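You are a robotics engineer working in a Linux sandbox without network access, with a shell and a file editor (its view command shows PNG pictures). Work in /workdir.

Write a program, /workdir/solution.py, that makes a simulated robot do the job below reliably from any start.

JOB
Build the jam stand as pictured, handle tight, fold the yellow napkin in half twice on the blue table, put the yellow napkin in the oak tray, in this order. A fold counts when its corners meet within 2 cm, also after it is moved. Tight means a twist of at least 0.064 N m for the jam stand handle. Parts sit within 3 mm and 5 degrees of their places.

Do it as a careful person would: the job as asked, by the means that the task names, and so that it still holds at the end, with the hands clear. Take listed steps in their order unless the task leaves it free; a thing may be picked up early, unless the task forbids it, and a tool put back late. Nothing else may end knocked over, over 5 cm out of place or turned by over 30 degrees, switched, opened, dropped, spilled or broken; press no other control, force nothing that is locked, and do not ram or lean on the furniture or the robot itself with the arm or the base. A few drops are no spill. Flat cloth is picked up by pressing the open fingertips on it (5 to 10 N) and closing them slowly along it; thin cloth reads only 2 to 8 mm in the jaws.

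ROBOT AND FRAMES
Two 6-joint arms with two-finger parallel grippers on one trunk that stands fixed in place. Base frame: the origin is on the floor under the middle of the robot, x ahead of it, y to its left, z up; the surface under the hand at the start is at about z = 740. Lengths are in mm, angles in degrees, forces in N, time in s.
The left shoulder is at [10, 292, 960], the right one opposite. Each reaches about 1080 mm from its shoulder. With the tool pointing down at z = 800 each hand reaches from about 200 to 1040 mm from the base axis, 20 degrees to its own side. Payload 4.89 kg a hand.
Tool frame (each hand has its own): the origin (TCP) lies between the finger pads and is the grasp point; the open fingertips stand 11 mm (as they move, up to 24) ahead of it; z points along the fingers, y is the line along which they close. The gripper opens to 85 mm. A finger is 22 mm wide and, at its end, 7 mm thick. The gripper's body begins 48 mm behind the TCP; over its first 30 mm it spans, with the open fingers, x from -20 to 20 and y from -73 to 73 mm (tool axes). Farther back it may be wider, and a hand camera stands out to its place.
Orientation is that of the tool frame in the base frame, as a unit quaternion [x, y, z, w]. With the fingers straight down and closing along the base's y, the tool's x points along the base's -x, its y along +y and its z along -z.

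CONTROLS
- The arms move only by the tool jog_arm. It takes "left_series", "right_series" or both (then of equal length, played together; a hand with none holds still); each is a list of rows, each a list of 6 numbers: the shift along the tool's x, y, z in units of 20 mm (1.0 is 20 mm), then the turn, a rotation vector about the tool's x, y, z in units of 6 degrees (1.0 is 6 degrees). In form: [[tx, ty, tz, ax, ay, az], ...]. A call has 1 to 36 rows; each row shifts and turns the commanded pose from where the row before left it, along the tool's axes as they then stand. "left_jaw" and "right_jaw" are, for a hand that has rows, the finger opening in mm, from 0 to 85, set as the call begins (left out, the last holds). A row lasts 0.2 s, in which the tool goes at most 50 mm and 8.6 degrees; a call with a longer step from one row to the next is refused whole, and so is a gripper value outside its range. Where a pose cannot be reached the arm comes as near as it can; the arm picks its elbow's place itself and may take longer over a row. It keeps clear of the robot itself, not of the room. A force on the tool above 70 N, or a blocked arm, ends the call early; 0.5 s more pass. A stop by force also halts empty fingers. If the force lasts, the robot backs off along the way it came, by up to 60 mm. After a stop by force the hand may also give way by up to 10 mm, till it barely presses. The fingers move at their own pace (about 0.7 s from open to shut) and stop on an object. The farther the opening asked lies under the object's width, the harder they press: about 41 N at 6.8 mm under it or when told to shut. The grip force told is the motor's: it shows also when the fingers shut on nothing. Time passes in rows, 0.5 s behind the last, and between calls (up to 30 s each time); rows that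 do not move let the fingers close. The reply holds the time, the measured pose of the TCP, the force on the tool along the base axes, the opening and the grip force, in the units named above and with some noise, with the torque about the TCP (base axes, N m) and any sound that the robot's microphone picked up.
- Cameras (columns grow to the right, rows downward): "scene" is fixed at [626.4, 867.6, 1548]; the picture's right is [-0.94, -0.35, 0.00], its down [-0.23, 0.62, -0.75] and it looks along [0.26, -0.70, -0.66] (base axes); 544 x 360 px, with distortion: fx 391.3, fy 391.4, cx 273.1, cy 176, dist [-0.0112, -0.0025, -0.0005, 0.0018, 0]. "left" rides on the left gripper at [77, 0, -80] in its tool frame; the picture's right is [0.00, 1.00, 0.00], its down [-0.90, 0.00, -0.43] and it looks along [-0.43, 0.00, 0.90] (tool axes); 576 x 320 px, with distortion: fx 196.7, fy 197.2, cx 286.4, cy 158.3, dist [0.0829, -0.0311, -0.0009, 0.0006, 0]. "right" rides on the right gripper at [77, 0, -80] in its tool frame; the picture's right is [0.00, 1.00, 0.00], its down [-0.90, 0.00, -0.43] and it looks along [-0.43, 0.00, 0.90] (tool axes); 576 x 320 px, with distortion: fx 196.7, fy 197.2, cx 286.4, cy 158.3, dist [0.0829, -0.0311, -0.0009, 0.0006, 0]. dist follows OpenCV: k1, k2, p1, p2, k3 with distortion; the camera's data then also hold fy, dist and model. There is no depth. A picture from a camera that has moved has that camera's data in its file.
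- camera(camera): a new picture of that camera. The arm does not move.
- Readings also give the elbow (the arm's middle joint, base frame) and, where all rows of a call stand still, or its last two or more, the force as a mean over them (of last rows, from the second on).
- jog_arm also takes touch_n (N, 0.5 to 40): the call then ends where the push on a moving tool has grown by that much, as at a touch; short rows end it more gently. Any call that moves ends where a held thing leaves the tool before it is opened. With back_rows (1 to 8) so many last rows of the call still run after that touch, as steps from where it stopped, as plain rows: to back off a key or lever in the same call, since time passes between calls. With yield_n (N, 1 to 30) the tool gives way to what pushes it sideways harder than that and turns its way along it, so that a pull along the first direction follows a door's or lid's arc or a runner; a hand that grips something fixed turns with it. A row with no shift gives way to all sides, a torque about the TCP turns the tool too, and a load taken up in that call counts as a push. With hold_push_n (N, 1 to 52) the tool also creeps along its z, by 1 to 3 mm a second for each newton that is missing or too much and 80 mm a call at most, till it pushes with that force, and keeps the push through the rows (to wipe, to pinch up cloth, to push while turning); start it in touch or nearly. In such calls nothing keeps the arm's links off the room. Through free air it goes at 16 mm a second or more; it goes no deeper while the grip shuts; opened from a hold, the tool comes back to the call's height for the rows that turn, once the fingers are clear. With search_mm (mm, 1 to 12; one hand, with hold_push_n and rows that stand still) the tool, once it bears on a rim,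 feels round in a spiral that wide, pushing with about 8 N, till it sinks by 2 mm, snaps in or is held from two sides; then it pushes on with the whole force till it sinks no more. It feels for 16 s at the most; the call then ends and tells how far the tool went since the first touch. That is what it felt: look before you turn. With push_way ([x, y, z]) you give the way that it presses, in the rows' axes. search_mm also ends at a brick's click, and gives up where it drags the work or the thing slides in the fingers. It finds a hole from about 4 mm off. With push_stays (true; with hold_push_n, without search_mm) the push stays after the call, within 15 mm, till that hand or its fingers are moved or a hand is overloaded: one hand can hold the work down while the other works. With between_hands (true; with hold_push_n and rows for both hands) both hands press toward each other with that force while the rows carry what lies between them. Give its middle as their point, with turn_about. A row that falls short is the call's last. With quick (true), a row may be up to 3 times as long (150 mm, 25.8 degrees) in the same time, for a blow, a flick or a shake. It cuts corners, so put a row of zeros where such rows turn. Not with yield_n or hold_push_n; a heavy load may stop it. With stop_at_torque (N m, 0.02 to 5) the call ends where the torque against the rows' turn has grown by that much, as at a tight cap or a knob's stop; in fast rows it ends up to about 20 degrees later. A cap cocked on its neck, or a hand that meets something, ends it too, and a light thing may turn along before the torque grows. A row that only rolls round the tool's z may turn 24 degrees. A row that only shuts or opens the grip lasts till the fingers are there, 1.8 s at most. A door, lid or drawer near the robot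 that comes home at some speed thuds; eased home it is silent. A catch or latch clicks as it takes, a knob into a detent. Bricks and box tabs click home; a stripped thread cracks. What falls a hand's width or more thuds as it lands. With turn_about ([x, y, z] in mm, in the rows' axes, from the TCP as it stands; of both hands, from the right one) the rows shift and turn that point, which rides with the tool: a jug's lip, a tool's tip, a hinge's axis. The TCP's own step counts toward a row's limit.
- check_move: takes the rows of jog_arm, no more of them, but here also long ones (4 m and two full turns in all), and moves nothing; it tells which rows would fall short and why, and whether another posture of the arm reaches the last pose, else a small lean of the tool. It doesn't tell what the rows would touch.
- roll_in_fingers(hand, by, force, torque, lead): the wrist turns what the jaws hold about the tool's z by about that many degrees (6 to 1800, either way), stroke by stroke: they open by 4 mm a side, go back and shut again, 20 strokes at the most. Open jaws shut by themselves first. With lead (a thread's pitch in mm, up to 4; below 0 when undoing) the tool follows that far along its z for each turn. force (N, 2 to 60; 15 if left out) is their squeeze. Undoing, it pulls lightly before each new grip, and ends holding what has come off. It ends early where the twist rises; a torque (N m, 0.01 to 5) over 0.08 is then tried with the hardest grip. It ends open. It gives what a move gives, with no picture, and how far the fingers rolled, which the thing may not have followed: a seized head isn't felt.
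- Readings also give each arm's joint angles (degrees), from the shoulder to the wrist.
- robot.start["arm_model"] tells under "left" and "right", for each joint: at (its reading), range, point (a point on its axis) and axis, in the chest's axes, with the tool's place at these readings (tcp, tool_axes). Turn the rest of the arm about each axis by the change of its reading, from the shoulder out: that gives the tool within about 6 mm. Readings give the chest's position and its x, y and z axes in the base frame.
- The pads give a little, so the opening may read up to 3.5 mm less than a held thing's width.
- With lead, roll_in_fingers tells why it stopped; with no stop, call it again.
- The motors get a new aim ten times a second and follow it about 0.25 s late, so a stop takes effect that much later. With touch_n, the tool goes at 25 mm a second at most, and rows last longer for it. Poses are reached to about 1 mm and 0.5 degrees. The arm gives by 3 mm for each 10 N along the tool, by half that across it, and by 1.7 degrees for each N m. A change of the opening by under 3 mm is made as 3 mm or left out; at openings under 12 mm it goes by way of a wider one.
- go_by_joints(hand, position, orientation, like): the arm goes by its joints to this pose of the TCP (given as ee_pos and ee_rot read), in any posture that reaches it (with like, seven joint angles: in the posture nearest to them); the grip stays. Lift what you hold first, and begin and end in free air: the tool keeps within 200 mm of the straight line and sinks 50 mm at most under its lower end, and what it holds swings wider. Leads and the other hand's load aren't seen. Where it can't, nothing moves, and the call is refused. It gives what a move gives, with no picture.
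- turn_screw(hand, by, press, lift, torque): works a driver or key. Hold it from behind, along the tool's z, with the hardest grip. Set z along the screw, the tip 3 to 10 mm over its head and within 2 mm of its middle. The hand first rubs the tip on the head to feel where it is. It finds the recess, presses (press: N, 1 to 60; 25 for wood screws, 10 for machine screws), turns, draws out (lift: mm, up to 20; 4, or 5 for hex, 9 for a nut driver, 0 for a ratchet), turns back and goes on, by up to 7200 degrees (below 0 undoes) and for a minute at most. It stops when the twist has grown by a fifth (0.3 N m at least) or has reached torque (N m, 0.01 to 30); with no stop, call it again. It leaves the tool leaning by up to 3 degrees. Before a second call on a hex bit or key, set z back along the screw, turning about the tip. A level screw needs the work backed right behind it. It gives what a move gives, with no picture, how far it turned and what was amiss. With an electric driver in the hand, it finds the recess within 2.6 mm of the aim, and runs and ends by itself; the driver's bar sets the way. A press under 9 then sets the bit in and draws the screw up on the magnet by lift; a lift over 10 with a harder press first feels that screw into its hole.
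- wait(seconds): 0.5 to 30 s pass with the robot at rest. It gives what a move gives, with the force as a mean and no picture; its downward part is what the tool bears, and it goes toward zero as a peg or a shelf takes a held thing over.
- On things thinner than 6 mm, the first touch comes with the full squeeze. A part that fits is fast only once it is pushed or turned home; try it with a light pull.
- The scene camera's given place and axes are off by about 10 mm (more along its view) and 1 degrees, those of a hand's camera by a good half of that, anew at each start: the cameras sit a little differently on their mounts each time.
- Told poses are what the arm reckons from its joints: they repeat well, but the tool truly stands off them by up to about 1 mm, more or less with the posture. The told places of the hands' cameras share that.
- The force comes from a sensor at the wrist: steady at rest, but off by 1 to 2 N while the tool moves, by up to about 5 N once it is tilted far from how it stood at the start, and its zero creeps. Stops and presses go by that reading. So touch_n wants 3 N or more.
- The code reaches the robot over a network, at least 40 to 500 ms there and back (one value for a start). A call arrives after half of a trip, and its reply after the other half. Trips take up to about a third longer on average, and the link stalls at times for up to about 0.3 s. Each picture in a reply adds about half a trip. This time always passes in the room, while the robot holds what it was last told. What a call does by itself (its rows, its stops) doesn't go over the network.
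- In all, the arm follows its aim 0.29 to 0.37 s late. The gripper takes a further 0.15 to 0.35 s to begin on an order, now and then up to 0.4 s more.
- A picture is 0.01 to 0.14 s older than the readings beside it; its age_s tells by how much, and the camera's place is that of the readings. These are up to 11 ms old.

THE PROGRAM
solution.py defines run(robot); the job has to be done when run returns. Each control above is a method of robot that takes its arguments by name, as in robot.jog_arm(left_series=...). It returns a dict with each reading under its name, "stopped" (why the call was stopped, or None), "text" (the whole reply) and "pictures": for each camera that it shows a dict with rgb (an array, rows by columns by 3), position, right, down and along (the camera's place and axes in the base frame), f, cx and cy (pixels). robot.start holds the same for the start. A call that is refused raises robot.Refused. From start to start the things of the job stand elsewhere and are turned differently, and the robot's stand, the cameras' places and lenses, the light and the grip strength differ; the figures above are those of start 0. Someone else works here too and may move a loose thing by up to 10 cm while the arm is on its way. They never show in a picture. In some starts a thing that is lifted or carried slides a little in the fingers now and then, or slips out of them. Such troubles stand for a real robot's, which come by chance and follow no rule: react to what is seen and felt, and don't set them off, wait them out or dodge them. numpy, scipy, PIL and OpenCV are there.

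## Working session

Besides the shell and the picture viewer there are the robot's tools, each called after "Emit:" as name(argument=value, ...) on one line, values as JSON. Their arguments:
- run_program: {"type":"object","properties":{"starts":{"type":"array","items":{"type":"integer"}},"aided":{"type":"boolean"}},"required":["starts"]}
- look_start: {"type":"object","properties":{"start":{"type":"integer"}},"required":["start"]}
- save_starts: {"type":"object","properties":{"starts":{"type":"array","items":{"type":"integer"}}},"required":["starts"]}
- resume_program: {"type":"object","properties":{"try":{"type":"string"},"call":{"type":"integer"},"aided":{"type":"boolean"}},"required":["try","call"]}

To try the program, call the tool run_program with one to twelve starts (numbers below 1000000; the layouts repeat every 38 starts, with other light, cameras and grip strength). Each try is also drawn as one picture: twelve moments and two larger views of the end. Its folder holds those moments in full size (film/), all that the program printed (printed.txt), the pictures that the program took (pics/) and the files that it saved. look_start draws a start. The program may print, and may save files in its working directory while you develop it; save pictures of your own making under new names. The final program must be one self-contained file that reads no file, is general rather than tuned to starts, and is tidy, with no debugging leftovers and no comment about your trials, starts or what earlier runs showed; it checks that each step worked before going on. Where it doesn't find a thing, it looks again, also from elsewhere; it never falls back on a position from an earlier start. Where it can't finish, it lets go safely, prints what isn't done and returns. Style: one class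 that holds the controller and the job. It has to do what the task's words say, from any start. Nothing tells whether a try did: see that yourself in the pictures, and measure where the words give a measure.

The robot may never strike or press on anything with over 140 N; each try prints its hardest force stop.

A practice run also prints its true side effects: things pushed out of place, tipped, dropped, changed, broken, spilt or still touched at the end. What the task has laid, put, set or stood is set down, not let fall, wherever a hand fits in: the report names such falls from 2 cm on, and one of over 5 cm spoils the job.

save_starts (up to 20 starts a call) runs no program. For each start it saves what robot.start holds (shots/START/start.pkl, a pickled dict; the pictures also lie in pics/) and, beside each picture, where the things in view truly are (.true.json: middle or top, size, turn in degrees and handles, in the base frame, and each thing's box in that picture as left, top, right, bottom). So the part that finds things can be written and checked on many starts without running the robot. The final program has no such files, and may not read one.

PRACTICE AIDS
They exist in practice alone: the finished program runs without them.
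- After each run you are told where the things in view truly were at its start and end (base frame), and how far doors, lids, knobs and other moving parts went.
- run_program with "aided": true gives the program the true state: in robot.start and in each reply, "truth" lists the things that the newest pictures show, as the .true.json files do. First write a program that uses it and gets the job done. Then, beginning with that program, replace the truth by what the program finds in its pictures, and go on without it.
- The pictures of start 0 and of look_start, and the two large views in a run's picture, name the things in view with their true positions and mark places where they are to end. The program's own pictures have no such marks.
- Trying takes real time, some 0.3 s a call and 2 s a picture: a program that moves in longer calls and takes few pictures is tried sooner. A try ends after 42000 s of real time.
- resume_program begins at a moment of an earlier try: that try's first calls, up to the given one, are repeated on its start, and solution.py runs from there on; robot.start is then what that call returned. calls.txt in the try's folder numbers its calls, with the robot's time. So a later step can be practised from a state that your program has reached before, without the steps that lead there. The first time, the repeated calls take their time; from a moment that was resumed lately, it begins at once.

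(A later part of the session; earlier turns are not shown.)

Emit:
run_program(starts=[18,111,58,25,26,27,28,29,30,31,32,33], aided=true)

```text
start 18: the program ran to its end; ended at 590 s after 231 calls; force stops 0; side effects: none; picture: runs/029_start18/film.png
truly, at the start (base frame, mm): jam stand base middle [676.0, -293.0, 755.0], turned -97.0 degrees; marmalade pot middle [790.0, -244.0, 770.0], turned -105.0 degrees; jam pot lid middle [883.0, -211.0, 754.0], turned -63.0 degrees; raspberry jam pot middle [783.0, -337.0, 770.0], turned -78.0 degrees; jam pot lid middle [874.0, -348.0, 754.0], turned -112.0 degrees; jam spoon middle [866.0, -447.0, 804.0], turned -115.0 degrees; jam spoon middle [914.0, -469.0, 804.0], turned -115.0 degrees; jam stand handle middle [1001.0, -264.0, 751.0], turned -170.0 degrees; yellow napkin middle [835.0, 25.0, 741.0], its own corners [[637.0, 177.0, 741.0], [679.0, -172.0, 741.0], [1034.0, -129.0, 741.0], [991.0, 221.0, 741.0]], 99% lying open; blue table top [960.0, 20.0, 740.0], turned -90.0 degrees; napkin tray top [861.0, 430.0, 745.0], turned -93.0 degrees; spoon block middle [890.0, -458.0, 751.0], turned -115.0 degrees
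truly, at the end (base frame, mm): jam stand base middle [676.0, -292.0, 755.0], turned -97.0 degrees; marmalade pot middle [683.0, -239.0, 783.0], turned -157.0 degrees; jam pot lid middle [669.0, -344.0, 821.0], turned -25.0 degrees; raspberry jam pot middle [669.0, -345.0, 783.0], turned -40.0 degrees; jam pot lid middle [683.0, -240.0, 821.0], turned -169.0 degrees; jam spoon middle [708.0, -296.0, 804.0], turned -100.0 degrees; jam spoon middle [645.0, -288.0, 804.0], turned -7.0 degrees; jam stand handle middle [676.0, -292.0, 820.0], turned -35.0 degrees; yellow napkin middle [665.0, 115.0, 742.0], its own corners [[581.0, 205.0, 735.0], [581.0, 194.0, 737.0], [579.0, 195.0, 737.0], [581.0, 204.0, 735.0]], 27% lying open; blue table top [960.0, 20.0, 740.0], turned -90.0 degrees; napkin tray top [861.0, 430.0, 745.0], turned -93.0 degrees; oak tray middle [861.0, 430.0, 757.0], turned -93.0 degrees; spoon block middle [890.0, -458.0, 751.0], turned -115.0 degrees
Not done: the second fold, laying the napkin in the tray (the napkin is not found).

start 111: the program ran to its end; ended at 644 s after 258 calls; force stops 0; side effects: none; picture: runs/029_start111/film.png
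truly, at the start (base frame, mm): jam stand base middle [688.0, -279.0, 755.0], turned -98.0 degrees; marmalade pot middle [835.0, -202.0, 770.0], turned -91.0 degrees; jam pot lid middle [878.0, -296.0, 754.0], turned -91.0 degrees; raspberry jam pot middle [796.0, -336.0, 770.0], turned -104.0 degrees; jam pot lid middle [947.0, -411.0, 754.0], turned -97.0 degrees; jam spoon middle [823.0, -434.0, 804.0], turned -93.0 degrees; jam spoon middle [875.0, -436.0, 804.0], turned -93.0 degrees; jam stand handle middle [963.0, -286.0, 751.0], turned -157.0 degrees; yellow napkin middle [835.0, 25.0, 741.0], its own corners [[637.0, 177.0, 741.0], [679.0, -172.0, 741.0], [1034.0, -129.0, 741.0], [991.0, 221.0, 741.0]], 99% lying open; blue table top [960.0, 20.0, 740.0], turned -90.0 degrees; napkin tray top [784.0, 410.0, 745.0], turned -97.0 degrees
truly, at the end (base frame, mm): jam stand base middle [687.0, -280.0, 755.0], turned -98.0 degrees; marmalade pot middle [694.0, -227.0, 783.0], turned -145.0 degrees; jam pot lid middle [694.0, -227.0, 821.0], turned -143.0 degrees; raspberry jam pot middle [680.0, -333.0, 783.0], turned -67.0 degrees; jam pot lid middle [680.0, -332.0, 821.0], turned -74.0 degrees; jam spoon middle [719.0, -284.0, 804.0], turned -92.0 degrees; jam spoon middle [656.0, -276.0, 804.0], turned 176.0 degrees; jam stand handle middle [687.0, -280.0, 820.0], turned -21.0 degrees; yellow napkin middle [783.0, 423.0, 748.0], its own corners [[880.0, 496.0, 746.0], [878.0, 495.0, 748.0], [879.0, 496.0, 749.0], [880.0, 497.0, 746.0]], 26% lying open; blue table top [960.0, 20.0, 740.0], turned -90.0 degrees; napkin tray top [784.0, 410.0, 745.0], turned -97.0 degrees; oak tray middle [784.0, 410.0, 757.0], turned -97.0 degrees; spoon block middle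 [849.0, -435.0, 751.0], turned -93.0 degrees
The jam stand is built, and the napkin lies folded in the tray.

start 58: the program ran to its end; ended at 629 s after 266 calls; force stops 0; side effects: none; picture: runs/029_start58/film.png
truly, at the start (base frame, mm): jam stand base middle [674.0, -304.0, 755.0], turned -84.0 degrees; marmalade pot middle [790.0, -214.0, 770.0], turned -81.0 degrees; jam pot lid middle [877.0, -287.0, 754.0], turned -96.0 degrees; raspberry jam pot middle [781.0, -313.0, 770.0], turned -88.0 degrees; jam pot lid middle [868.0, -368.0, 754.0], turned -96.0 degrees; jam spoon middle [824.0, -443.0, 804.0], turned -107.0 degrees; jam spoon middle [874.0, -459.0, 804.0], turned -107.0 degrees; jam stand handle middle [999.0, -288.0, 751.0], turned 161.0 degrees; yellow napkin middle [835.0, 25.0, 741.0], its own corners [[637.0, 177.0, 741.0], [679.0, -172.0, 741.0], [1034.0, -129.0, 741.0], [991.0, 221.0, 741.0]], 99% lying open; blue table top [960.0, 20.0, 740.0], turned -90.0 degrees; napkin tray top [874.0, 410.0, 745.0], turned -108.0 degrees; spoon block middle [849.0, -451.0, 751.0], turned -107.0 degrees
truly, at the end (base frame, mm): jam stand base middle [672.0, -303.0, 755.0], turned -84.0 degrees; marmalade pot middle [666.0, -250.0, 783.0], turned -121.0 degrees; jam pot lid middle [678.0, -356.0, 821.0], turned -43.0 degrees; raspberry jam pot middle [678.0, -356.0, 783.0], turned -37.0 degrees; jam pot lid middle [666.0, -251.0, 821.0], turned -134.0 degrees; jam spoon middle [704.0, -300.0, 804.0], turned -75.0 degrees; jam spoon middle [641.0, -307.0, 804.0], turned 6.0 degrees; jam stand handle middle [672.0, -303.0, 820.0], turned -27.0 degrees; yellow napkin middle [870.0, 424.0, 747.0], its own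 corners [[983.0, 473.0, 747.0], [974.0, 478.0, 748.0], [974.0, 478.0, 749.0], [984.0, 473.0, 746.0]], 26% lying open; blue table top [960.0, 20.0, 740.0], turned -90.0 degrees; napkin tray top [874.0, 410.0, 745.0], turned -108.0 degrees; spoon block middle [849.0, -451.0, 751.0], turned -107.0 degrees; oak tray middle [874.0, 410.0, 757.0], turned -108.0 degrees
The jam stand is built, and the napkin lies folded in the tray.

start 25: the program ran to its end; ended at 620 s after 228 calls; force stops 0; side effects: none; picture: runs/029_start25/film.png
truly, at the start (base frame, mm): jam stand base middle [688.0, -285.0, 755.0], turned -86.0 degrees; marmalade pot middle [848.0, -191.0, 770.0], turned -78.0 degrees; jam pot lid middle [950.0, -192.0, 754.0], turned -118.0 degrees; raspberry jam pot middle [785.0, -313.0, 770.0], turned -89.0 degrees; jam pot lid middle [953.0, -389.0, 754.0], turned -76.0 degrees; jam spoon middle [760.0, -450.0, 804.0], turned -67.0 degrees; jam spoon middle [808.0, -430.0, 804.0], turned -67.0 degrees; jam stand handle middle [1042.0, -276.0, 751.0], turned 175.0 degrees; yellow napkin middle [835.0, 25.0, 741.0], its own corners [[637.0, 177.0, 741.0], [679.0, -172.0, 741.0], [1034.0, -129.0, 741.0], [991.0, 221.0, 741.0]], 99% lying open; blue table top [960.0, 20.0, 740.0], turned -90.0 degrees; napkin tray top [910.0, 413.0, 745.0], turned -83.0 degrees; spoon block middle [784.0, -440.0, 751.0], turned -67.0 degrees
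truly, at the end (base frame, mm): jam stand base middle [687.0, -285.0, 755.0], turned -86.0 degrees; marmalade pot middle [683.0, -231.0, 783.0], turned -118.0 degrees; jam pot lid middle [683.0, -231.0, 821.0], turned 171.0 degrees; raspberry jam pot middle [691.0, -338.0, 783.0], turned -39.0 degrees; jam pot lid middle [691.0, -338.0, 821.0], turned -27.0 degrees; jam spoon middle [719.0, -283.0, 804.0], turned -80.0 degrees; jam spoon middle [655.0, -288.0, 804.0], turned -85.0 degrees; jam stand handle middle [687.0, -285.0, 820.0], turned -36.0 degrees; yellow napkin middle [901.0, 427.0, 748.0], its own corners [[980.0, 518.0, 747.0], [972.0, 517.0, 748.0], [971.0, 518.0, 750.0], [981.0, 519.0, 746.0]], 26% lying open; blue table top [960.0, 20.0, 740.0], turned -90.0 degrees; napkin tray top [910.0, 413.0, 745.0], turned -83.0 degrees; spoon block middle [784.0, -440.0, 751.0], turned -67.0 degrees; oak tray middle [910.0, 413.0, 757.0], turned -83.0 degrees
The jam stand is built, and the napkin lies folded in the tray.

start 26: the program ran to its end; ended at 567 s after 226 calls; force stops 0; side effects: none; picture: runs/029_start26/film.png
truly, at the start (base frame, mm): jam stand base middle [701.0, -286.0, 755.0], turned -88.0 degrees; marmalade pot middle [842.0, -196.0, 770.0], turned -85.0 degrees; jam pot lid middle [914.0, -285.0, 754.0], turned -86.0 degrees; raspberry jam pot middle [798.0, -344.0, 770.0], turned -88.0 degrees; jam pot lid middle [899.0, -364.0, 754.0], turned -90.0 degrees; jam spoon middle [783.0, -450.0, 804.0], turned -83.0 degrees; jam spoon middle [835.0, -444.0, 804.0], turned -83.0 degrees; jam stand handle middle [986.0, -272.0, 751.0], turned -167.0 degrees; yellow napkin middle [835.0, 25.0, 741.0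], its own corners [[637.0, 177.0, 741.0], [679.0, -172.0, 741.0], [1034.0, -129.0, 741.0], [991.0, 221.0, 741.0]], 99% lying open; blue table top [960.0, 20.0, 740.0], turned -90.0 degrees; napkin tray top [919.0, 419.0, 745.0], turned -107.0 degrees; spoon block middle [809.0, -447.0, 751.0], turned -83.0 degrees
truly, at the end (base frame, mm): jam stand base middle [700.0, -286.0, 755.0], turned -88.0 degrees; marmalade pot middle [699.0, -233.0, 783.0], turned -128.0 degrees; jam pot lid middle [702.0, -339.0, 821.0], turned -40.0 degrees; raspberry jam pot middle [702.0, -340.0, 783.0], turned -43.0 degrees; jam pot lid middle [699.0, -233.0, 821.0], turned -133.0 degrees; jam spoon middle [733.0, -286.0, 804.0], turned -83.0 degrees; jam spoon middle [668.0, -287.0, 804.0], turned -90.0 degrees; jam stand handle middle [700.0, -286.0, 820.0], turned -29.0 degrees; yellow napkin middle [917.0, 425.0, 747.0], its own corners [[1026.0, 483.0, 747.0], [1014.0, 486.0, 748.0], [1014.0, 486.0, 749.0], [1027.0, 484.0, 746.0]], 26% lying open; blue table top [960.0, 20.0, 740.0], turned -90.0 degrees; napkin tray top [919.0, 419.0, 745.0], turned -107.0 degrees; spoon block middle [809.0, -447.0, 751.0], turned -83.0 degrees
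The jam stand is built, and the napkin lies folded in the tray.

start 27: the program ran to its end; ended at 705 s after 282 calls; force stops 0; side effects: none; picture: runs/029_start27/film.png
truly, at the start (base frame, mm): jam stand base middle [664.0, -319.0, 755.0], turned -91.0 degrees; marmalade pot middle [786.0, -247.0, 770.0], turned -85.0 degrees; jam pot lid middle [885.0, -192.0, 754.0], turned -109.0 degrees; raspberry jam pot middle [789.0, -335.0, 770.0], turned -77.0 degrees; jam pot lid middle [880.0, -304.0, 754.0], turned -95.0 degrees; jam spoon middle [826.0, -436.0, 804.0], turned -98.0 degrees; jam spoon middle [878.0, -443.0, 804.0], turned -98.0 degrees; jam stand handle middle [979.0, -317.0, 751.0], turned -148.0 degrees; yellow napkin middle [835.0, 25.0, 741.0], its own corners [[637.0, 177.0, 741.0], [679.0, -172.0, 741.0], [1034.0, -129.0, 741.0], [991.0, 221.0, 741.0]], 99% lying open; blue table top [960.0, 20.0, 740.0], turned -90.0 degrees; napkin tray top [932.0, 404.0, 745.0], turned -89.0 degrees; oak tray middle [932.0, 404.0, 757.0], turned -89.0 degrees
truly, at the end (base frame, mm): jam stand base middle [662.0, -317.0, 755.0], turned -93.0 degrees; marmalade pot middle [665.0, -263.0, 783.0], turned -133.0 degrees; jam pot lid middle [660.0, -370.0, 821.0], turned -67.0 degrees; raspberry jam pot middle [660.0, -371.0, 783.0], turned -35.0 degrees; jam pot lid middle [666.0, -264.0, 821.0], turned -142.0 degrees; jam spoon middle [694.0, -319.0, 804.0], turned -84.0 degrees; jam spoon middle [630.0, -316.0, 804.0], turned -2.0 degrees; jam stand handle middle [662.0, -317.0, 820.0], turned 22.0 degrees; yellow napkin middle [933.0, 415.0, 748.0], its own corners [[1016.0, 503.0, 747.0], [1009.0, 504.0, 748.0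], [1011.0, 502.0, 751.0], [1017.0, 503.0, 746.0]], 25% lying open; blue table top [960.0, 20.0, 740.0], turned -90.0 degrees; napkin tray top [932.0, 404.0, 745.0], turned -89.0 degrees; spoon block middle [852.0, -440.0, 751.0], turned -98.0 degrees
The jam stand is built, and the napkin lies folded in the tray.

start 28: the program ran to its end; ended at 589 s after 229 calls; force stops 0; side effects: none; picture: runs/029_start28/film.png
truly, at the start (base frame, mm): jam stand base middle [675.0, -317.0, 755.0], turned -93.0 degrees; marmalade pot middle [851.0, -198.0, 770.0], turned -97.0 degrees; jam pot lid middle [870.0, -289.0, 754.0], turned -89.0 degrees; raspberry jam pot middle [773.0, -346.0, 770.0], turned -88.0 degrees; jam pot lid middle [949.0, -334.0, 754.0], turned -87.0 degrees; jam spoon middle [810.0, -446.0, 804.0], turned -108.0 degrees; jam spoon middle [860.0, -462.0, 804.0], turned -108.0 degrees; jam stand handle middle [1017.0, -272.0, 751.0], turned -171.0 degrees; yellow napkin middle [835.0, 25.0, 741.0], its own corners [[637.0, 177.0, 741.0], [679.0, -172.0, 741.0], [1034.0, -129.0, 741.0], [991.0, 221.0, 741.0]], 99% lying open; blue table top [960.0, 20.0, 740.0], turned -90.0 degrees; napkin tray top [904.0, 393.0, 745.0], turned -100.0 degrees; spoon block middle [835.0, -454.0, 751.0], turned -108.0 degrees
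truly, at the end (base frame, mm): jam stand base middle [675.0, -318.0, 755.0], turned -94.0 degrees; marmalade pot middle [678.0, -265.0, 783.0], turned -146.0 degrees; jam pot lid middle [677.0, -265.0, 821.0], turned -138.0 degrees; raspberry jam pot middle [670.0, -371.0, 783.0], turned -47.0 degrees; jam pot lid middle [671.0, -370.0, 821.0], turned -46.0 degrees; jam spoon middle [706.0, -320.0, 804.0], turned -89.0 degrees; jam spoon middle [643.0, -315.0, 804.0], turned -8.0 degrees; jam stand handle middle [675.0, -318.0, 820.0], turned -35.0 degrees; yellow napkin middle [897.0, 410.0, 748.0], its own corners [[1003.0, 473.0, 747.0], [993.0, 475.0, 748.0], [993.0, 475.0, 750.0], [1003.0, 473.0, 746.0]], 26% lying open; blue table top [960.0, 20.0, 740.0], turned -90.0 degrees; napkin tray top [904.0, 393.0, 745.0], turned -100.0 degrees; spoon block middle [835.0, -454.0, 751.0], turned -108.0 degrees; oak tray middle [904.0, 393.0, 757.0], turned -100.0 degrees
The jam stand is built, and the napkin lies folded in the tray.

start 29: the program ran to its end; ended at 598 s after 233 calls; force stops 0; side effects: none; picture: runs/029_start29/film.png
truly, at the start (base frame, mm): jam stand base middle [681.0, -335.0, 755.0], turned -99.0 degrees; marmalade pot middle [822.0, -193.0, 770.0], turned -104.0 degrees; jam pot lid middle [901.0, -289.0, 754.0], turned -106.0 degrees; raspberry jam pot middle [806.0, -305.0, 770.0], turned -93.0 degrees; jam pot lid middle [938.0, -411.0, 754.0], turned -113.0 degrees; jam spoon middle [788.0, -445.0, 804.0], turned -75.0 degrees; jam spoon middle [839.0, -432.0, 804.0], turned -75.0 degrees; jam stand handle middle [1039.0, -230.0, 751.0], turned 161.0 degrees; yellow napkin middle [835.0, 25.0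, 741.0], its own corners [[637.0, 177.0, 741.0], [679.0, -172.0, 741.0], [1034.0, -129.0, 741.0], [991.0, 221.0, 741.0]], 99% lying open; blue table top [960.0, 20.0, 740.0], turned -90.0 degrees; napkin tray top [879.0, 435.0, 745.0], turned -81.0 degrees; spoon block middle [814.0, -439.0, 751.0], turned -75.0 degrees
truly, at the end (base frame, mm): jam stand base middle [678.0, -336.0, 755.0], turned -100.0 degrees; marmalade pot middle [687.0, -284.0, 783.0], turned -160.0 degrees; jam pot lid middle [687.0, -284.0, 821.0], turned -161.0 degrees; raspberry jam pot middle [669.0, -388.0, 783.0], turned -59.0 degrees; jam pot lid middle [669.0, -388.0, 821.0], turned -78.0 degrees; jam spoon middle [710.0, -342.0, 804.0], turned -103.0 degrees; jam spoon middle [647.0, -331.0, 804.0], turned -13.0 degrees; jam stand handle middle [678.0, -336.0, 820.0], turned -31.0 degrees; yellow napkin middle [872.0, 444.0, 748.0], its own corners [[952.0, 538.0, 746.0], [943.0, 537.0, 747.0], [943.0, 538.0, 748.0], [951.0, 539.0, 746.0]], 26% lying open; blue table top [960.0, 20.0, 740.0], turned -90.0 degrees; napkin tray top [879.0, 435.0, 745.0], turned -81.0 degrees; spoon block middle [813.0, -439.0, 751.0], turned -75.0 degrees; oak tray middle [879.0, 435.0, 757.0], turned -81.0 degrees
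The jam stand is built, and the napkin lies folded in the tray.

start 30: the program ran to its end; ended at 724 s after 267 calls; force stops 0; side effects: none; picture: runs/029_start30/film.png
truly, at the start (base frame, mm): jam stand base middle [679.0, -302.0, 755.0], turned -93.0 degrees; marmalade pot middle [800.0, -234.0, 770.0], turned -84.0 degrees; jam pot lid middle [897.0, -285.0, 754.0], turned -109.0 degrees; raspberry jam pot middle [803.0, -331.0, 770.0], turned -84.0 degrees; jam pot lid middle [951.0, -395.0, 754.0], turned -92.0 degrees; jam spoon middle [797.0, -455.0, 804.0], turned -74.0 degrees; jam spoon middle [847.0, -441.0, 804.0], turned -74.0 degrees; jam stand handle middle [1028.0, -241.0, 751.0], turned -151.0 degrees; yellow napkin middle [835.0, 25.0, 741.0], its own corners [[637.0, 177.0, 741.0], [679.0, -172.0, 741.0], [1034.0, -129.0, 741.0], [991.0, 221.0, 741.0]], 99% lying open; blue table top [960.0, 20.0, 740.0], turned -90.0 degrees; napkin tray top [918.0, 399.0, 745.0], turned -106.0 degrees
truly, at the end (base frame, mm): jam stand base middle [679.0, -302.0, 755.0], turned -93.0 degrees; marmalade pot middle [682.0, -248.0, 783.0], turned -134.0 degrees; jam pot lid middle [682.0, -249.0, 821.0], turned -168.0 degrees; raspberry jam pot middle [676.0, -356.0, 783.0], turned -41.0 degrees; jam pot lid middle [676.0, -356.0, 821.0], turned -66.0 degrees; jam spoon middle [711.0, -303.0, 804.0], turned -81.0 degrees; jam spoon middle [647.0, -300.0, 804.0], turned -5.0 degrees; jam stand handle middle [679.0, -302.0, 820.0], turned 14.0 degrees; yellow napkin middle [917.0, 405.0, 747.0], its own corners [[1023.0, 464.0, 747.0], [1012.0, 468.0, 748.0], [1013.0, 468.0, 751.0], [1024.0, 465.0, 746.0]], 26% lying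 open; blue table top [960.0, 20.0, 740.0], turned -90.0 degrees; napkin tray top [918.0, 399.0, 745.0], turned -106.0 degrees; spoon block middle [822.0, -448.0, 751.0], turned -74.0 degrees
The jam stand is built, and the napkin lies folded in the tray.

start 31: the program ran to its end; ended at 722 s after 319 calls; force stops 0; side effects: none; picture: runs/029_start31/film.png
truly, at the start (base frame, mm): jam stand base middle [682.0, -317.0, 755.0], turned -95.0 degrees; marmalade pot middle [799.0, -213.0, 770.0], turned -93.0 degrees; jam pot lid middle [893.0, -269.0, 754.0], turned -84.0 degrees; raspberry jam pot middle [785.0, -324.0, 770.0], turned -101.0 degrees; jam pot lid middle [961.0, -383.0, 754.0], turned -111.0 degrees; jam spoon middle [866.0, -470.0, 804.0], turned -82.0 degrees; jam spoon middle [918.0, -463.0, 804.0], turned -82.0 degrees; jam stand handle middle [1032.0, -249.0, 751.0], turned 152.0 degrees; yellow napkin middle [835.0, 25.0, 741.0], its own corners [[637.0, 177.0, 741.0], [679.0, -172.0, 741.0], [1034.0, -129.0, 741.0], [991.0, 221.0, 741.0]], 99% lying open; blue table top [960.0, 20.0, 740.0], turned -90.0 degrees; napkin tray top [880.0, 383.0, 745.0], turned -83.0 degrees; oak tray middle [880.0, 383.0, 757.0], turned -83.0 degrees; spoon block middle [892.0, -466.0, 751.0], turned -82.0 degrees
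truly, at the end (base frame, mm): jam stand base middle [682.0, -318.0, 755.0], turned -96.0 degrees; marmalade pot middle [687.0, -265.0, 783.0], turned -144.0 degrees; jam pot lid middle [687.0, -265.0, 821.0], turned -140.0 degrees; raspberry jam pot middle [676.0, -371.0, 783.0], turned -61.0 degrees; jam pot lid middle [676.0, -370.0, 821.0], turned -42.0 degrees; jam spoon middle [713.0, -321.0, 804.0], turned -88.0 degrees; jam spoon middle [650.0, -315.0, 804.0], turned 180.0 degrees; jam stand handle middle [682.0, -318.0, 820.0], turned -31.0 degrees; yellow napkin middle [874.0, 390.0, 749.0], its own corners [[956.0, 482.0, 746.0], [949.0, 482.0, 748.0], [949.0, 482.0, 749.0], [955.0, 482.0, 746.0]], 25% lying open; blue table top [960.0, 20.0, 740.0], turned -90.0 degrees; napkin tray top [880.0, 383.0, 745.0], turned -83.0 degrees; oak tray middle [880.0, 383.0, 757.0], turned -83.0 degrees; spoon block middle [892.0, -466.0, 751.0], turned -82.0 degrees
The jam stand is built, and the napkin lies folded in the tray.

start 32: the program ran to its end; ended at 656 s after 246 calls; force stops 0; side effects: none; picture: runs/029_start32/film.png
truly, at the start (base frame, mm): jam stand base middle [697.0, -280.0, 755.0], turned -86.0 degrees; marmalade pot middle [875.0, -188.0, 770.0], turned -95.0 degrees; jam pot lid middle [880.0, -280.0, 754.0], turned -90.0 degrees; raspberry jam pot middle [808.0, -302.0, 770.0], turned -92.0 degrees; jam pot lid middle [938.0, -398.0, 754.0], turned -104.0 degrees; jam spoon middle [738.0, -450.0, 804.0], turned -91.0 degrees; jam spoon middle [790.0, -451.0, 804.0], turned -91.0 degrees; jam stand handle middle [967.0, -279.0, 751.0], turned -154.0 degrees; yellow napkin middle [835.0, 25.0, 741.0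], its own corners [[637.0, 177.0, 741.0], [679.0, -172.0, 741.0], [1034.0, -129.0, 741.0], [991.0, 221.0, 741.0]], 99% lying open; blue table top [960.0, 20.0, 740.0], turned -90.0 degrees; napkin tray top [810.0, 402.0, 745.0], turned -82.0 degrees; spoon block middle [764.0, -450.0, 751.0], turned -91.0 degrees; oak tray middle [810.0, 402.0, 757.0], turned -82.0 degrees
truly, at the end (base frame, mm): jam stand base middle [698.0, -281.0, 755.0], turned -86.0 degrees; marmalade pot middle [695.0, -228.0, 783.0], turned -136.0 degrees; jam pot lid middle [695.0, -228.0, 821.0], turned -131.0 degrees; raspberry jam pot middle [702.0, -334.0, 783.0], turned -43.0 degrees; jam pot lid middle [703.0, -334.0, 821.0], turned -55.0 degrees; jam spoon middle [730.0, -279.0, 804.0], turned -81.0 degrees; jam spoon middle [666.0, -283.0, 804.0], turned -80.0 degrees; jam stand handle middle [698.0, -281.0, 820.0], turned -36.0 degrees; yellow napkin middle [797.0, 415.0, 747.0], its own corners [[882.0, 503.0, 746.0], [872.0, 505.0, 747.0], [873.0, 505.0, 748.0], [879.0, 505.0, 746.0]], 26% lying open; blue table top [960.0, 20.0, 740.0], turned -90.0 degrees; napkin tray top [810.0, 402.0, 745.0], turned -82.0 degrees; spoon block middle [764.0, -450.0, 751.0], turned -91.0 degrees; oak tray middle [810.0, 402.0, 757.0], turned -82.0 degrees
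The jam stand is built, and the napkin lies folded in the tray.

start 33: the program ran to its end; ended at 587 s after 248 calls; force stops 0; side effects: none; picture: runs/029_start33/film.png
truly, at the start (base frame, mm): jam stand base middle [683.0, -275.0, 755.0], turned -88.0 degrees; marmalade pot middle [807.0, -204.0, 770.0], turned -94.0 degrees; jam pot lid middle [954.0, -267.0, 754.0], turned -53.0 degrees; raspberry jam pot middle [794.0, -284.0, 770.0], turned -83.0 degrees; jam pot lid middle [928.0, -368.0, 754.0], turned -88.0 degrees; jam spoon middle [817.0, -450.0, 804.0], turned -104.0 degrees; jam spoon middle [868.0, -463.0, 804.0], turned -104.0 degrees; jam stand handle middle [1044.0, -214.0, 751.0], turned -159.0 degrees; yellow napkin middle [835.0, 25.0, 741.0], its own corners [[637.0, 177.0, 741.0], [679.0, -172.0, 741.0], [1034.0, -129.0, 741.0], [991.0, 221.0, 741.0]], 99% lying open; blue table top [960.0, 20.0, 740.0], turned -90.0 degrees; napkin tray top [913.0, 417.0, 745.0], turned -91.0 degrees; spoon block middle [843.0, -456.0, 751.0], turned -104.0 degrees
truly, at the end (base frame, mm): jam stand base middle [681.0, -275.0, 755.0], turned -89.0 degrees; marmalade pot middle [680.0, -221.0, 783.0], turned -123.0 degrees; jam pot lid middle [682.0, -327.0, 821.0], turned -10.0 degrees; raspberry jam pot middle [681.0, -328.0, 783.0], turned -38.0 degrees; jam pot lid middle [681.0, -221.0, 821.0], turned -133.0 degrees; jam spoon middle [713.0, -274.0, 804.0], turned -90.0 degrees; jam spoon middle [648.0, -275.0, 804.0], turned -84.0 degrees; jam stand handle middle [681.0, -275.0, 820.0], turned -49.0 degrees; yellow napkin middle [909.0, 429.0, 748.0], its own corners [[997.0, 512.0, 747.0], [991.0, 513.0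, 747.0], [992.0, 513.0, 749.0], [998.0, 513.0, 746.0]], 25% lying open; blue table top [960.0, 20.0, 740.0], turned -90.0 degrees; napkin tray top [913.0, 417.0, 745.0], turned -91.0 degrees; spoon block middle [843.0, -456.0, 751.0], turned -104.0 degrees
The jam stand is built, and the napkin lies folded in the tray.
```

```bash
cd /workdir; for d in runs/029_*; do echo "== $d"; grep -E "INJECT|HITCH|REFUSED|FAILED|left the tool" $d/log.txt | cut -c1-150; done | head -70;  for s in 25 28 33; do echo == $s; grep -A1 -E "LOOK right straighten" runs/029_start$s/log.txt | grep FIT | cut -c1-190; done
```

```text
== runs/029_start111
48 R 187.9 take_standing<fit_part [834.2, -201.3, 821.8] F [0.2, 0.2, 0.5] w 45.2 0.0 stopped in row 4 (right hand): the held thing left the tool; the
HITCH Hitch('stopped in row 4 (right hand): the held thing left the tool; the commanded pose is now the measured one')
INJECT spoon yaw 0
INJECT spoon yaw 0
== runs/029_start18
INJECT spoon yaw 6
INJECT spoon yaw -20
HITCH Hitch('the napkin is not found')
== runs/029_start25
INJECT spoon yaw 6
INJECT spoon yaw 10
== runs/029_start26
INJECT spoon yaw 0
INJECT spoon yaw 20
== runs/029_start27
22 R 50.2 travel<bring<stand_handle [951.8, -315.4, 888.6] F [0.6, -1.3, 0.7] w 0.0 31.4 stopped in row 7 (right hand): the held thing left the tool; 
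HITCH Hitch('stopped in row 7 (right hand): the held thing left the tool; the commanded pose is now the measured one')
INJECT spoon yaw -10
INJECT spoon yaw 10
== runs/029_start28
INJECT spoon yaw 0
INJECT spoon yaw -6
159 R 435.4 straighten_spoon<fit_part [642.1, -315.7, 852.6] F [-0.16, 0.57, -0.03] w 12.0 0.3 stopped in row 1 (right hand): the held thing left the 
HITCH Hitch('stopped in row 1 (right hand): the held thing left the tool; the commanded pose is now the measured one')
== runs/029_start29
HITCH Hitch('the right hand did not get to its aim')
HITCH Hitch('the right hand did not get to its aim')
INJECT spoon yaw 6
HITCH Hitch('the spoon is not seen in its hole')
INJECT spoon yaw 10
163 R 457.0 straighten_spoon<fit_part [645.5, -330.6, 852.5] F [-0.41, 0.7, -0.37] w 15.1 0.0 stopped in row 3 (right hand): the held thing left the t
HITCH Hitch('stopped in row 3 (right hand): the held thing left the tool; the commanded pose is now the measured one')
== runs/029_start30
23 R 57.5 take_lying<stand_handle [1017.0, -277.9, 813.4] F [-0.9, -0.9, 0.1] w 0.0 28.3 stopped in row 5 (right hand): the held thing left the tool; 
HITCH Hitch('stopped in row 5 (right hand): the held thing left the tool; the commanded pose is now the measured one')
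36 R 98.3 take_lying<stand_handle [1021.4, -276.7, 812.4] F [-0.6, -1.9, -0.4] w 0.0 29.8 stopped in row 5 (right hand): the held thing left the tool;
HITCH Hitch('stopped in row 5 (right hand): the held thing left the tool; the commanded pose is now the measured one')
HITCH Hitch('the marmalade is no longer where it was')
111 R 356.0 take_standing<fit_part [897.0, -284.6, 800.7] F [0.1, -0.5, -0.2] w 5.5 0.0 stopped in row 4 (right hand): the held thing left the tool; t
HITCH Hitch('stopped in row 4 (right hand): the held thing left the tool; the commanded pose is now the measured one')
INJECT spoon yaw 0
INJECT spoon yaw -20
== runs/029_start31
HITCH Hitch('the lid does not go into its seat')
INJECT spoon yaw 0
INJECT spoon yaw 20
== runs/029_start32
HITCH Hitch('the lying marmalade is no longer where it was')
HITCH Hitch('the lying marmalade is no longer where it was')
INJECT spoon yaw 6
INJECT spoon yaw -10
== runs/029_start33
INJECT spoon yaw 20
INJECT spoon yaw -6
== runs/029_start58
INJECT spoon yaw 0
INJECT spoon yaw 10
== 25
   FIT spoon [ 718.6 -284.4  746.     1.9] moved [-0.6 -2.8 -0.  -2.3] sight 1.00 match 0.85 off [-0.4 -1.4] yaw -8.1 z [746.0, 862.0] tilt 0
   FIT spoon [ 654.  -291.3  746.    10.9] moved [-1.6 -5.  -0.   6.6] sight 1.00 match 0.64 off [-1.  -4.3] yaw -4.1 z [746.0, 862.0] tilt 0
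   FIT spoon [ 654.2 -288.   746.    -0.1] moved [-1.4 -1.6 -0.  -4.4] sight 1.00 match 0.80 off [-0.8  0. ] yaw -8.1 z [746.0, 862.0] tilt 0
   FIT spoon [ 654.3 -287.9  746.    12. ] moved [-1.3 -1.5 -0.   7.7] sight 1.00 match 0.82 off [-0.7  0.1] yaw -1.0 z [746.0, 862.0] tilt 0
   FIT spoon [ 653.7 -287.8  746.     1.7] moved [-1.8 -1.4 -0.  -2.7] sight 1.00 match 0.81 off [-1.3  0.2] yaw -3.3 z [746.0, 862.0] tilt 0
== 28
   FIT spoon [ 706.2 -319.   746.    -8.8] moved [ 0.2  0.8 -0.  -5.2] sight 1.00 match 0.85 off [-0.8  1. ] yaw -4.8 z [746.0, 862.0] tilt 0
   FIT spoon [ 705.4 -322.8  746.    -3.3] moved [-0.5 -3.   0.   0.3] sight 1.00 match 0.74 off [-0.6 -3.8] yaw -4.3 z [746.0, 862.0] tilt 0
   FIT spoon [ 641.6 -315.   746.   -13.6] moved [-0.4  0.6 -0.  -9.9] sight 1.00 match 0.77 off [-0.4  1. ] yaw -3.6 z [746.0, 862.0] tilt 1
   FIT spoon [ 641.4 -319.6  746.   -14.3] moved [ -0.6  -4.    0.  -10.6] sight 1.00 match 0.71 off [-1.6 -3.6] yaw -14.3 z [746.0, 862.0] tilt 0
   FIT spoon [ 641.3 -320.4  746.    -7.3] moved [-0.7 -4.8  0.  -3.6] sight 1.00 match 0.69 off [-0.7 -4.4] yaw -18.3 z [746.0, 862.0] tilt 0
== 33
   FIT spoon [ 712.3 -276.4  746.    24.9] moved [-0.1 -2.5 -0.  24.3] sight 1.00 match 0.65 off [ 0.3 -2.4] yaw 3.9 z [746.0, 862.0] tilt 0
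   FIT spoon [ 712.4 -271.9  746.    -4.5] moved [-0.   2.  -0.  -5.1] sight 1.00 match 0.82 off [0.4 2.1] yaw -0.5 z [746.0, 862.0] tilt 0
   FIT spoon [ 712.7 -274.2  746.    -3.2] moved [ 0.3 -0.4  0.  -3.8] sight 1.00 match 0.87 off [-0.3  0.8] yaw -4.2 z [746.0, 862.0] tilt 1
   FIT spoon [ 713.1 -277.7  746.     5.3] moved [ 0.7 -3.9  0.   4.7] sight 1.00 match 0.82 off [ 0.1 -3.7] yaw 0.3 z [746.0, 862.0] tilt 0
   FIT spoon [ 647.9 -276.2  746.    -0.4] moved [-0.5 -1.6 -0.  -1. ] sight 1.00 match 0.78 off [-0.1 -1.2] yaw -6.4 z [746.0, 862.0] tilt 0
```

```bash
cd /workdir; awk '/INJECT/{n++} n==2' runs/029_start58/log.txt | cut -c1-200 | head -60
```

```text
INJECT spoon yaw 10
165 R 421.1 travel<bring<fit_part [639.7, -305.3, 889.3] F [0.02, -1.05, -1.12] w 23.5 33.0  
166 LOOK right confirm<bring<fit_part
   FIT base [ 672.3 -302.5  740.     6.2] moved [ 0.7 -0.3  0.  -0.4] sight 0.47 match 1.00 off [0.3 0.5] yaw 0.2 z [740.0, 771.0] tilt 0
167 R 422.7 touch_down<seat<fit_part [640.2, -306.2, 876.9] F [0.1, -0.7, -0.8] w 23.5 32.7  
168 R 426.4 touch_down<seat<fit_part [640.1, -306.1, 852.4] F [0.1, -0.9, -0.3] w 23.5 32.2 stopped in row 16 (right hand): the force on the tool changed by as much as was asked; the commanded pose no
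   TOUCH -0.1
169 R 428.3 release<fit_part [640.1, -306.1, 852.4] F [-0.1, -0.93, -1.02] w 38.1 0.1  
170 R 429.9 release<fit_part [639.8, -306.1, 912.4] F [0.2, -0.4, -2.2] w 38.1 0.1  
171 R 434.8 travel<straighten_spoon<fit_part [639.7, -306.0, 926.5] F [-0.27, -0.19, -0.86] w 59.8 0.1  
172 LOOK right straighten_spoon<fit_part
   FIT spoon [ 638.9 -311.5  746.    -6.6] moved [ -1.2  -5.5   0.  -13. ] sight 1.00 match 0.70 off [-1.1 -4.5] yaw -22.6 z [746.0, 862.0] tilt 0
173 R 437.9 straighten_spoon<fit_part [639.9, -305.3, 912.2] F [0.1, -0.8, -0.8] w 59.8 0.2  
174 R 441.3 come_down<straighten_spoon<fit_part [640.6, -306.5, 853.0] F [0.0, -1.1, -1.0] w 40.1 0.1  
175 R 443.0 straighten_spoon<fit_part [640.5, -306.6, 853.0] F [0.13, -1.1, -0.94] w 16.0 0.0  
176 R 444.2 straighten_spoon<fit_part [640.1, -305.8, 851.7] F [-0.7, -0.7, -0.4] w 16.0 0.1  
177 R 446.3 straighten_spoon<fit_part [640.1, -305.8, 851.6] F [-0.43, -0.72, -0.63] w 40.1 0.0  
178 R 448.0 straighten_spoon<fit_part [640.2, -305.8, 912.0] F [0.0, -0.8, -1.9] w 40.1 0.1  
179 R 452.6 travel<straighten_spoon<fit_part [640.5, -305.5, 926.7] F [-0.56, -0.77, -1.19] w 59.8 0.1  
180 LOOK right straighten_spoon<fit_part
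   FIT spoon [ 640.  -308.5  746.    63.2] moved [-0.2 -2.6  0.  56.8] sight 1.00 match 0.71 off [-1.  -1.5] yaw 3.2 z [746.0, 862.0] tilt 0
181 R 456.7 straighten_spoon<fit_part [640.6, -306.5, 910.9] F [-0.6, -0.5, -0.8] w 59.8 0.1  
182 R 460.1 come_down<straighten_spoon<fit_part [640.4, -305.5, 852.5] F [-0.3, -0.8, -0.7] w 40.1 0.0  
183 R 461.8 straighten_spoon<fit_part [640.3, -305.4, 852.5] F [0.0, -0.52, -1.27] w 16.0 0.1  
184 R 463.4 straighten_spoon<fit_part [640.3, -305.6, 852.2] F [-0.5, -0.7, -1.1] w 16.0 0.0  
185 R 465.3 straighten_spoon<fit_part [640.3, -305.6, 852.2] F [-0.31, -0.89, -0.95] w 40.1 0.2  
186 R 466.8 straighten_spoon<fit_part [639.7, -306.4, 911.9] F [0.2, -0.7, -1.1] w 40.1 0.0  
187 R 471.4 travel<straighten_spoon<fit_part [640.2, -306.7, 927.7] F [0.04, -0.54, -1.34] w 59.8 0.1  
188 LOOK right straighten_spoon<fit_part
   FIT spoon [ 639.7 -308.5  746.    87.2] moved [-0.4 -2.5 -0.  80.8] sight 1.00 match 0.64 off [-1.3 -2.5] yaw -9.8 z [746.0, 862.0] tilt 0
189 R 475.5 straighten_spoon<fit_part [640.4, -306.4, 912.0] F [-0.8, -0.4, -0.4] w 59.8 0.1  
190 R 478.9 come_down<straighten_spoon<fit_part [640.2, -305.9, 852.7] F [-0.4, -0.4, -0.7] w 40.1 0.1  
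191 R 480.8 straighten_spoon<fit_part [640.1, -305.9, 852.7] F [-0.22, -0.36, -0.51] w 16.0 0.0  
192 R 482.4 straighten_spoon<fit_part [640.1, -305.4, 852.0] F [0.1, -1.0, -0.7] w 16.0 0.1  
193 R 484.3 straighten_spoon<fit_part [640.1, -305.3, 851.9] F [0.16, -0.89, -0.69] w 40.1 0.1  
194 R 485.9 straighten_spoon<fit_part [640.5, -306.6, 912.0] F [-0.1, -0.8, -1.4] w 40.1 0.0  
195 R 490.8 travel<straighten_spoon<fit_part [640.3, -305.5, 928.2] F [-0.45, -1.04, -1.51] w 59.8 0.0  
196 LOOK right straighten_spoon<fit_part
   FIT spoon [ 640.4 -308.8  746.   -83.1] moved [  0.3  -2.8   0.  -89.4] sight 1.00 match 0.70 off [-0.6 -1.8] yaw -1.1 z [746.0, 862.0] tilt 0
197 R 493.5 straighten_spoon<fit_part [640.0, -305.6, 911.1] F [-0.6, -1.6, -1.0] w 59.8 0.2  
198 R 496.9 come_down<straighten_spoon<fit_part [640.0, -306.4, 852.6] F [-0.8, -1.0, -0.8] w 40.1 0.1  
199 R 498.8 straighten_spoon<fit_part [640.0, -306.4, 852.7] F [-0.73, -0.77, -1.0] w 16.0 0.0  
200 R 500.5 straighten_spoon<fit_part [639.8, -306.1, 852.2] F [-0.3, -0.8, -1.5] w 16.0 0.1  
201 R 502.3 straighten_spoon<fit_part [639.9, -306.1, 852.2] F [-0.5, -0.99, -1.33] w 40.1 0.2  
202 R 503.8 straighten_spoon<fit_part [640.0, -305.8, 911.6] F [-0.1, -0.5, -1.5] w 40.1 0.0  
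203 LOOK right fit_part
   FIT spoon [ 642.8 -305.7  746.   -82.7] moved [  2.6   0.3  -0.  -89.1] sight 0.52 match 0.89 off [1.8 1.3] yaw 1.3 z [746.0, 862.0] tilt 0
   SITS base ('spoon', (-32, 0, 6)) True
204 R 508.1 travel<survey [810.5, -339.2, 1010.0] F [-1.01, -0.76, -1.26] w 85.3 0.0  
205 LOOK right survey
   AT base [ 671.9 -302.4  740.     6.4] off [-0.1  0.6] yaw 0.4 z [740.0, 771.0] tilt 0
   AT block [ 848.2 -450.7  740.   -17.1] off [-0.8  0.3] yaw -0.1 z [740.0, 762.0] tilt 0
206 R 510.7 calibrate<fold_once [580.0, -329.8, 1040.8] F [0.1, -0.1, -0.7] w 85.3 0.0  
206 L 510.7 calibrate<fold_once [739.6, 59.4, 1000.2] F [-0.1, -0.7, 0.5] w 84.7 0.0  
207 LOOK left calibrate<fold_once
   CLOTH (array([833.4,  19.7, 742. ]), 6.0, array([363.3, 348.9]), np.False_)
208 L 512.6 calibrate<fold_once [718.8, 49.9, 862.0] F [-0.2, -0.1, 0.0] w 84.7 0.1  
209 LOOK left calibrate<fold_once
210 L 515.6 calibrate<fold_once [789.0, 90.1, 871.9] F [0.4, -0.5, -0.2] w 84.7 0.0  
211 LOOK left calibrate<fold_once
```

```bash
cd /workdir; cat dev/mont.py dev/v21.py; ls runs/029_start58 | tail -32; ls start0/pics; ls view | head -30
```

```text
import sys, pickle, numpy as np, cv2
from PIL import Image
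def rd(f):
    if f.endswith('.pkl'): return pickle.load(open(f,'rb'))['rgb']
    return np.array(Image.open(f).convert('RGB'))
def mont(ims, out, cols=2, scale=1.5, labels=None):
    ims=[cv2.resize(np.ascontiguousarray(i),None,fx=scale,fy=scale,interpolation=cv2.INTER_CUBIC) if scale!=1 else i.copy() for i in ims]
    H=max(i.shape[0] for i in ims); W=max(i.shape[1] for i in ims)
    rows=-(-len(ims)//cols); c=np.zeros((rows*H,cols*W,3),np.uint8)
    for k,i in enumerate(ims):
        if i.ndim==2: i=np.dstack([i]*3)
        if labels: i=np.ascontiguousarray(i); cv2.putText(i,labels[k],(3,14),0,0.45,(255,255,0),1)
        c[k//cols*H:k//cols*H+i.shape[0],k%cols*W:k%cols*W+i.shape[1]]=i
    Image.fromarray(c).save(out)
if __name__=='__main__':
    out,cols,scale=sys.argv[1],int(sys.argv[2]),float(sys.argv[3])
    mont([rd(f) for f in sys.argv[4:]],out,cols,scale,[f.split('/')[-1][:-4] for f in sys.argv[4:]])
from h import *
from mont import mont
ims=[]
for f in sys.argv[1:]:
    j=Off(); v=j.load(f); im=draw(j,v,j.things(),2)
    if j.held:
        cs,_=cv2.findContours(np.uint8(j.cover(v,j.held_bodies(*j.pose('right')))),0,1); cv2.drawContours(im,[c*2 for c in cs],-1,(255,255,0),1)
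    ims.append(im)
mont(ims,'../view/a.png',2 if len(ims)<7 else 3,0.8 if len(ims)<7 else 0.56,[f.split('/')[-2][4:]+' '+f.split('/')[-1][:-4] for f in sys.argv[1:]])
p120_right_confirm-bring-fit_part.pkl
p126_right_straighten_spoon-fit_part.pkl
p134_right_straighten_spoon-fit_part.pkl
p142_right_straighten_spoon-fit_part.pkl
p150_right_straighten_spoon-fit_part.pkl
p157_right_fit_part.pkl
p159_right_survey.pkl
p161_right_confirm-take_standing-fit_part.pkl
p166_right_confirm-bring-fit_part.pkl
p172_right_straighten_spoon-fit_part.pkl
p180_right_straighten_spoon-fit_part.pkl
p188_right_straighten_spoon-fit_part.pkl
p196_right_straighten_spoon-fit_part.pkl
p203_right_fit_part.pkl
p205_right_survey.pkl
p207_left_calibrate-fold_once.pkl
p209_left_calibrate-fold_once.pkl
p211_left_calibrate-fold_once.pkl
p213_left_calibrate-fold_once.pkl
p215_left_calibrate-fold_once.pkl
p217_left_calibrate-fold_once.pkl
p220_left_fold_once.pkl
p221_right_fold_once.pkl
p232_left_look_at_napkin-fold_once.pkl
p245_right_look_at_napkin-fold_again.pkl
p247_right_find_tray-lay_in_tray.pkl
p256_right_find_tray-lay_in_tray.pkl
p263_left_look_at_napkin-lay_in_tray.pkl
p265_left_look_at_napkin-lay_in_tray.pkl
pics
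printed.txt
solution.py
000_left.json
000_left.png
000_right.json
000_right.png
000_scene.json
000_scene.png
a.png
b.png
sheet0.png
sheet1.png
sheet2.png
sheet3.png
sheet4.png
```

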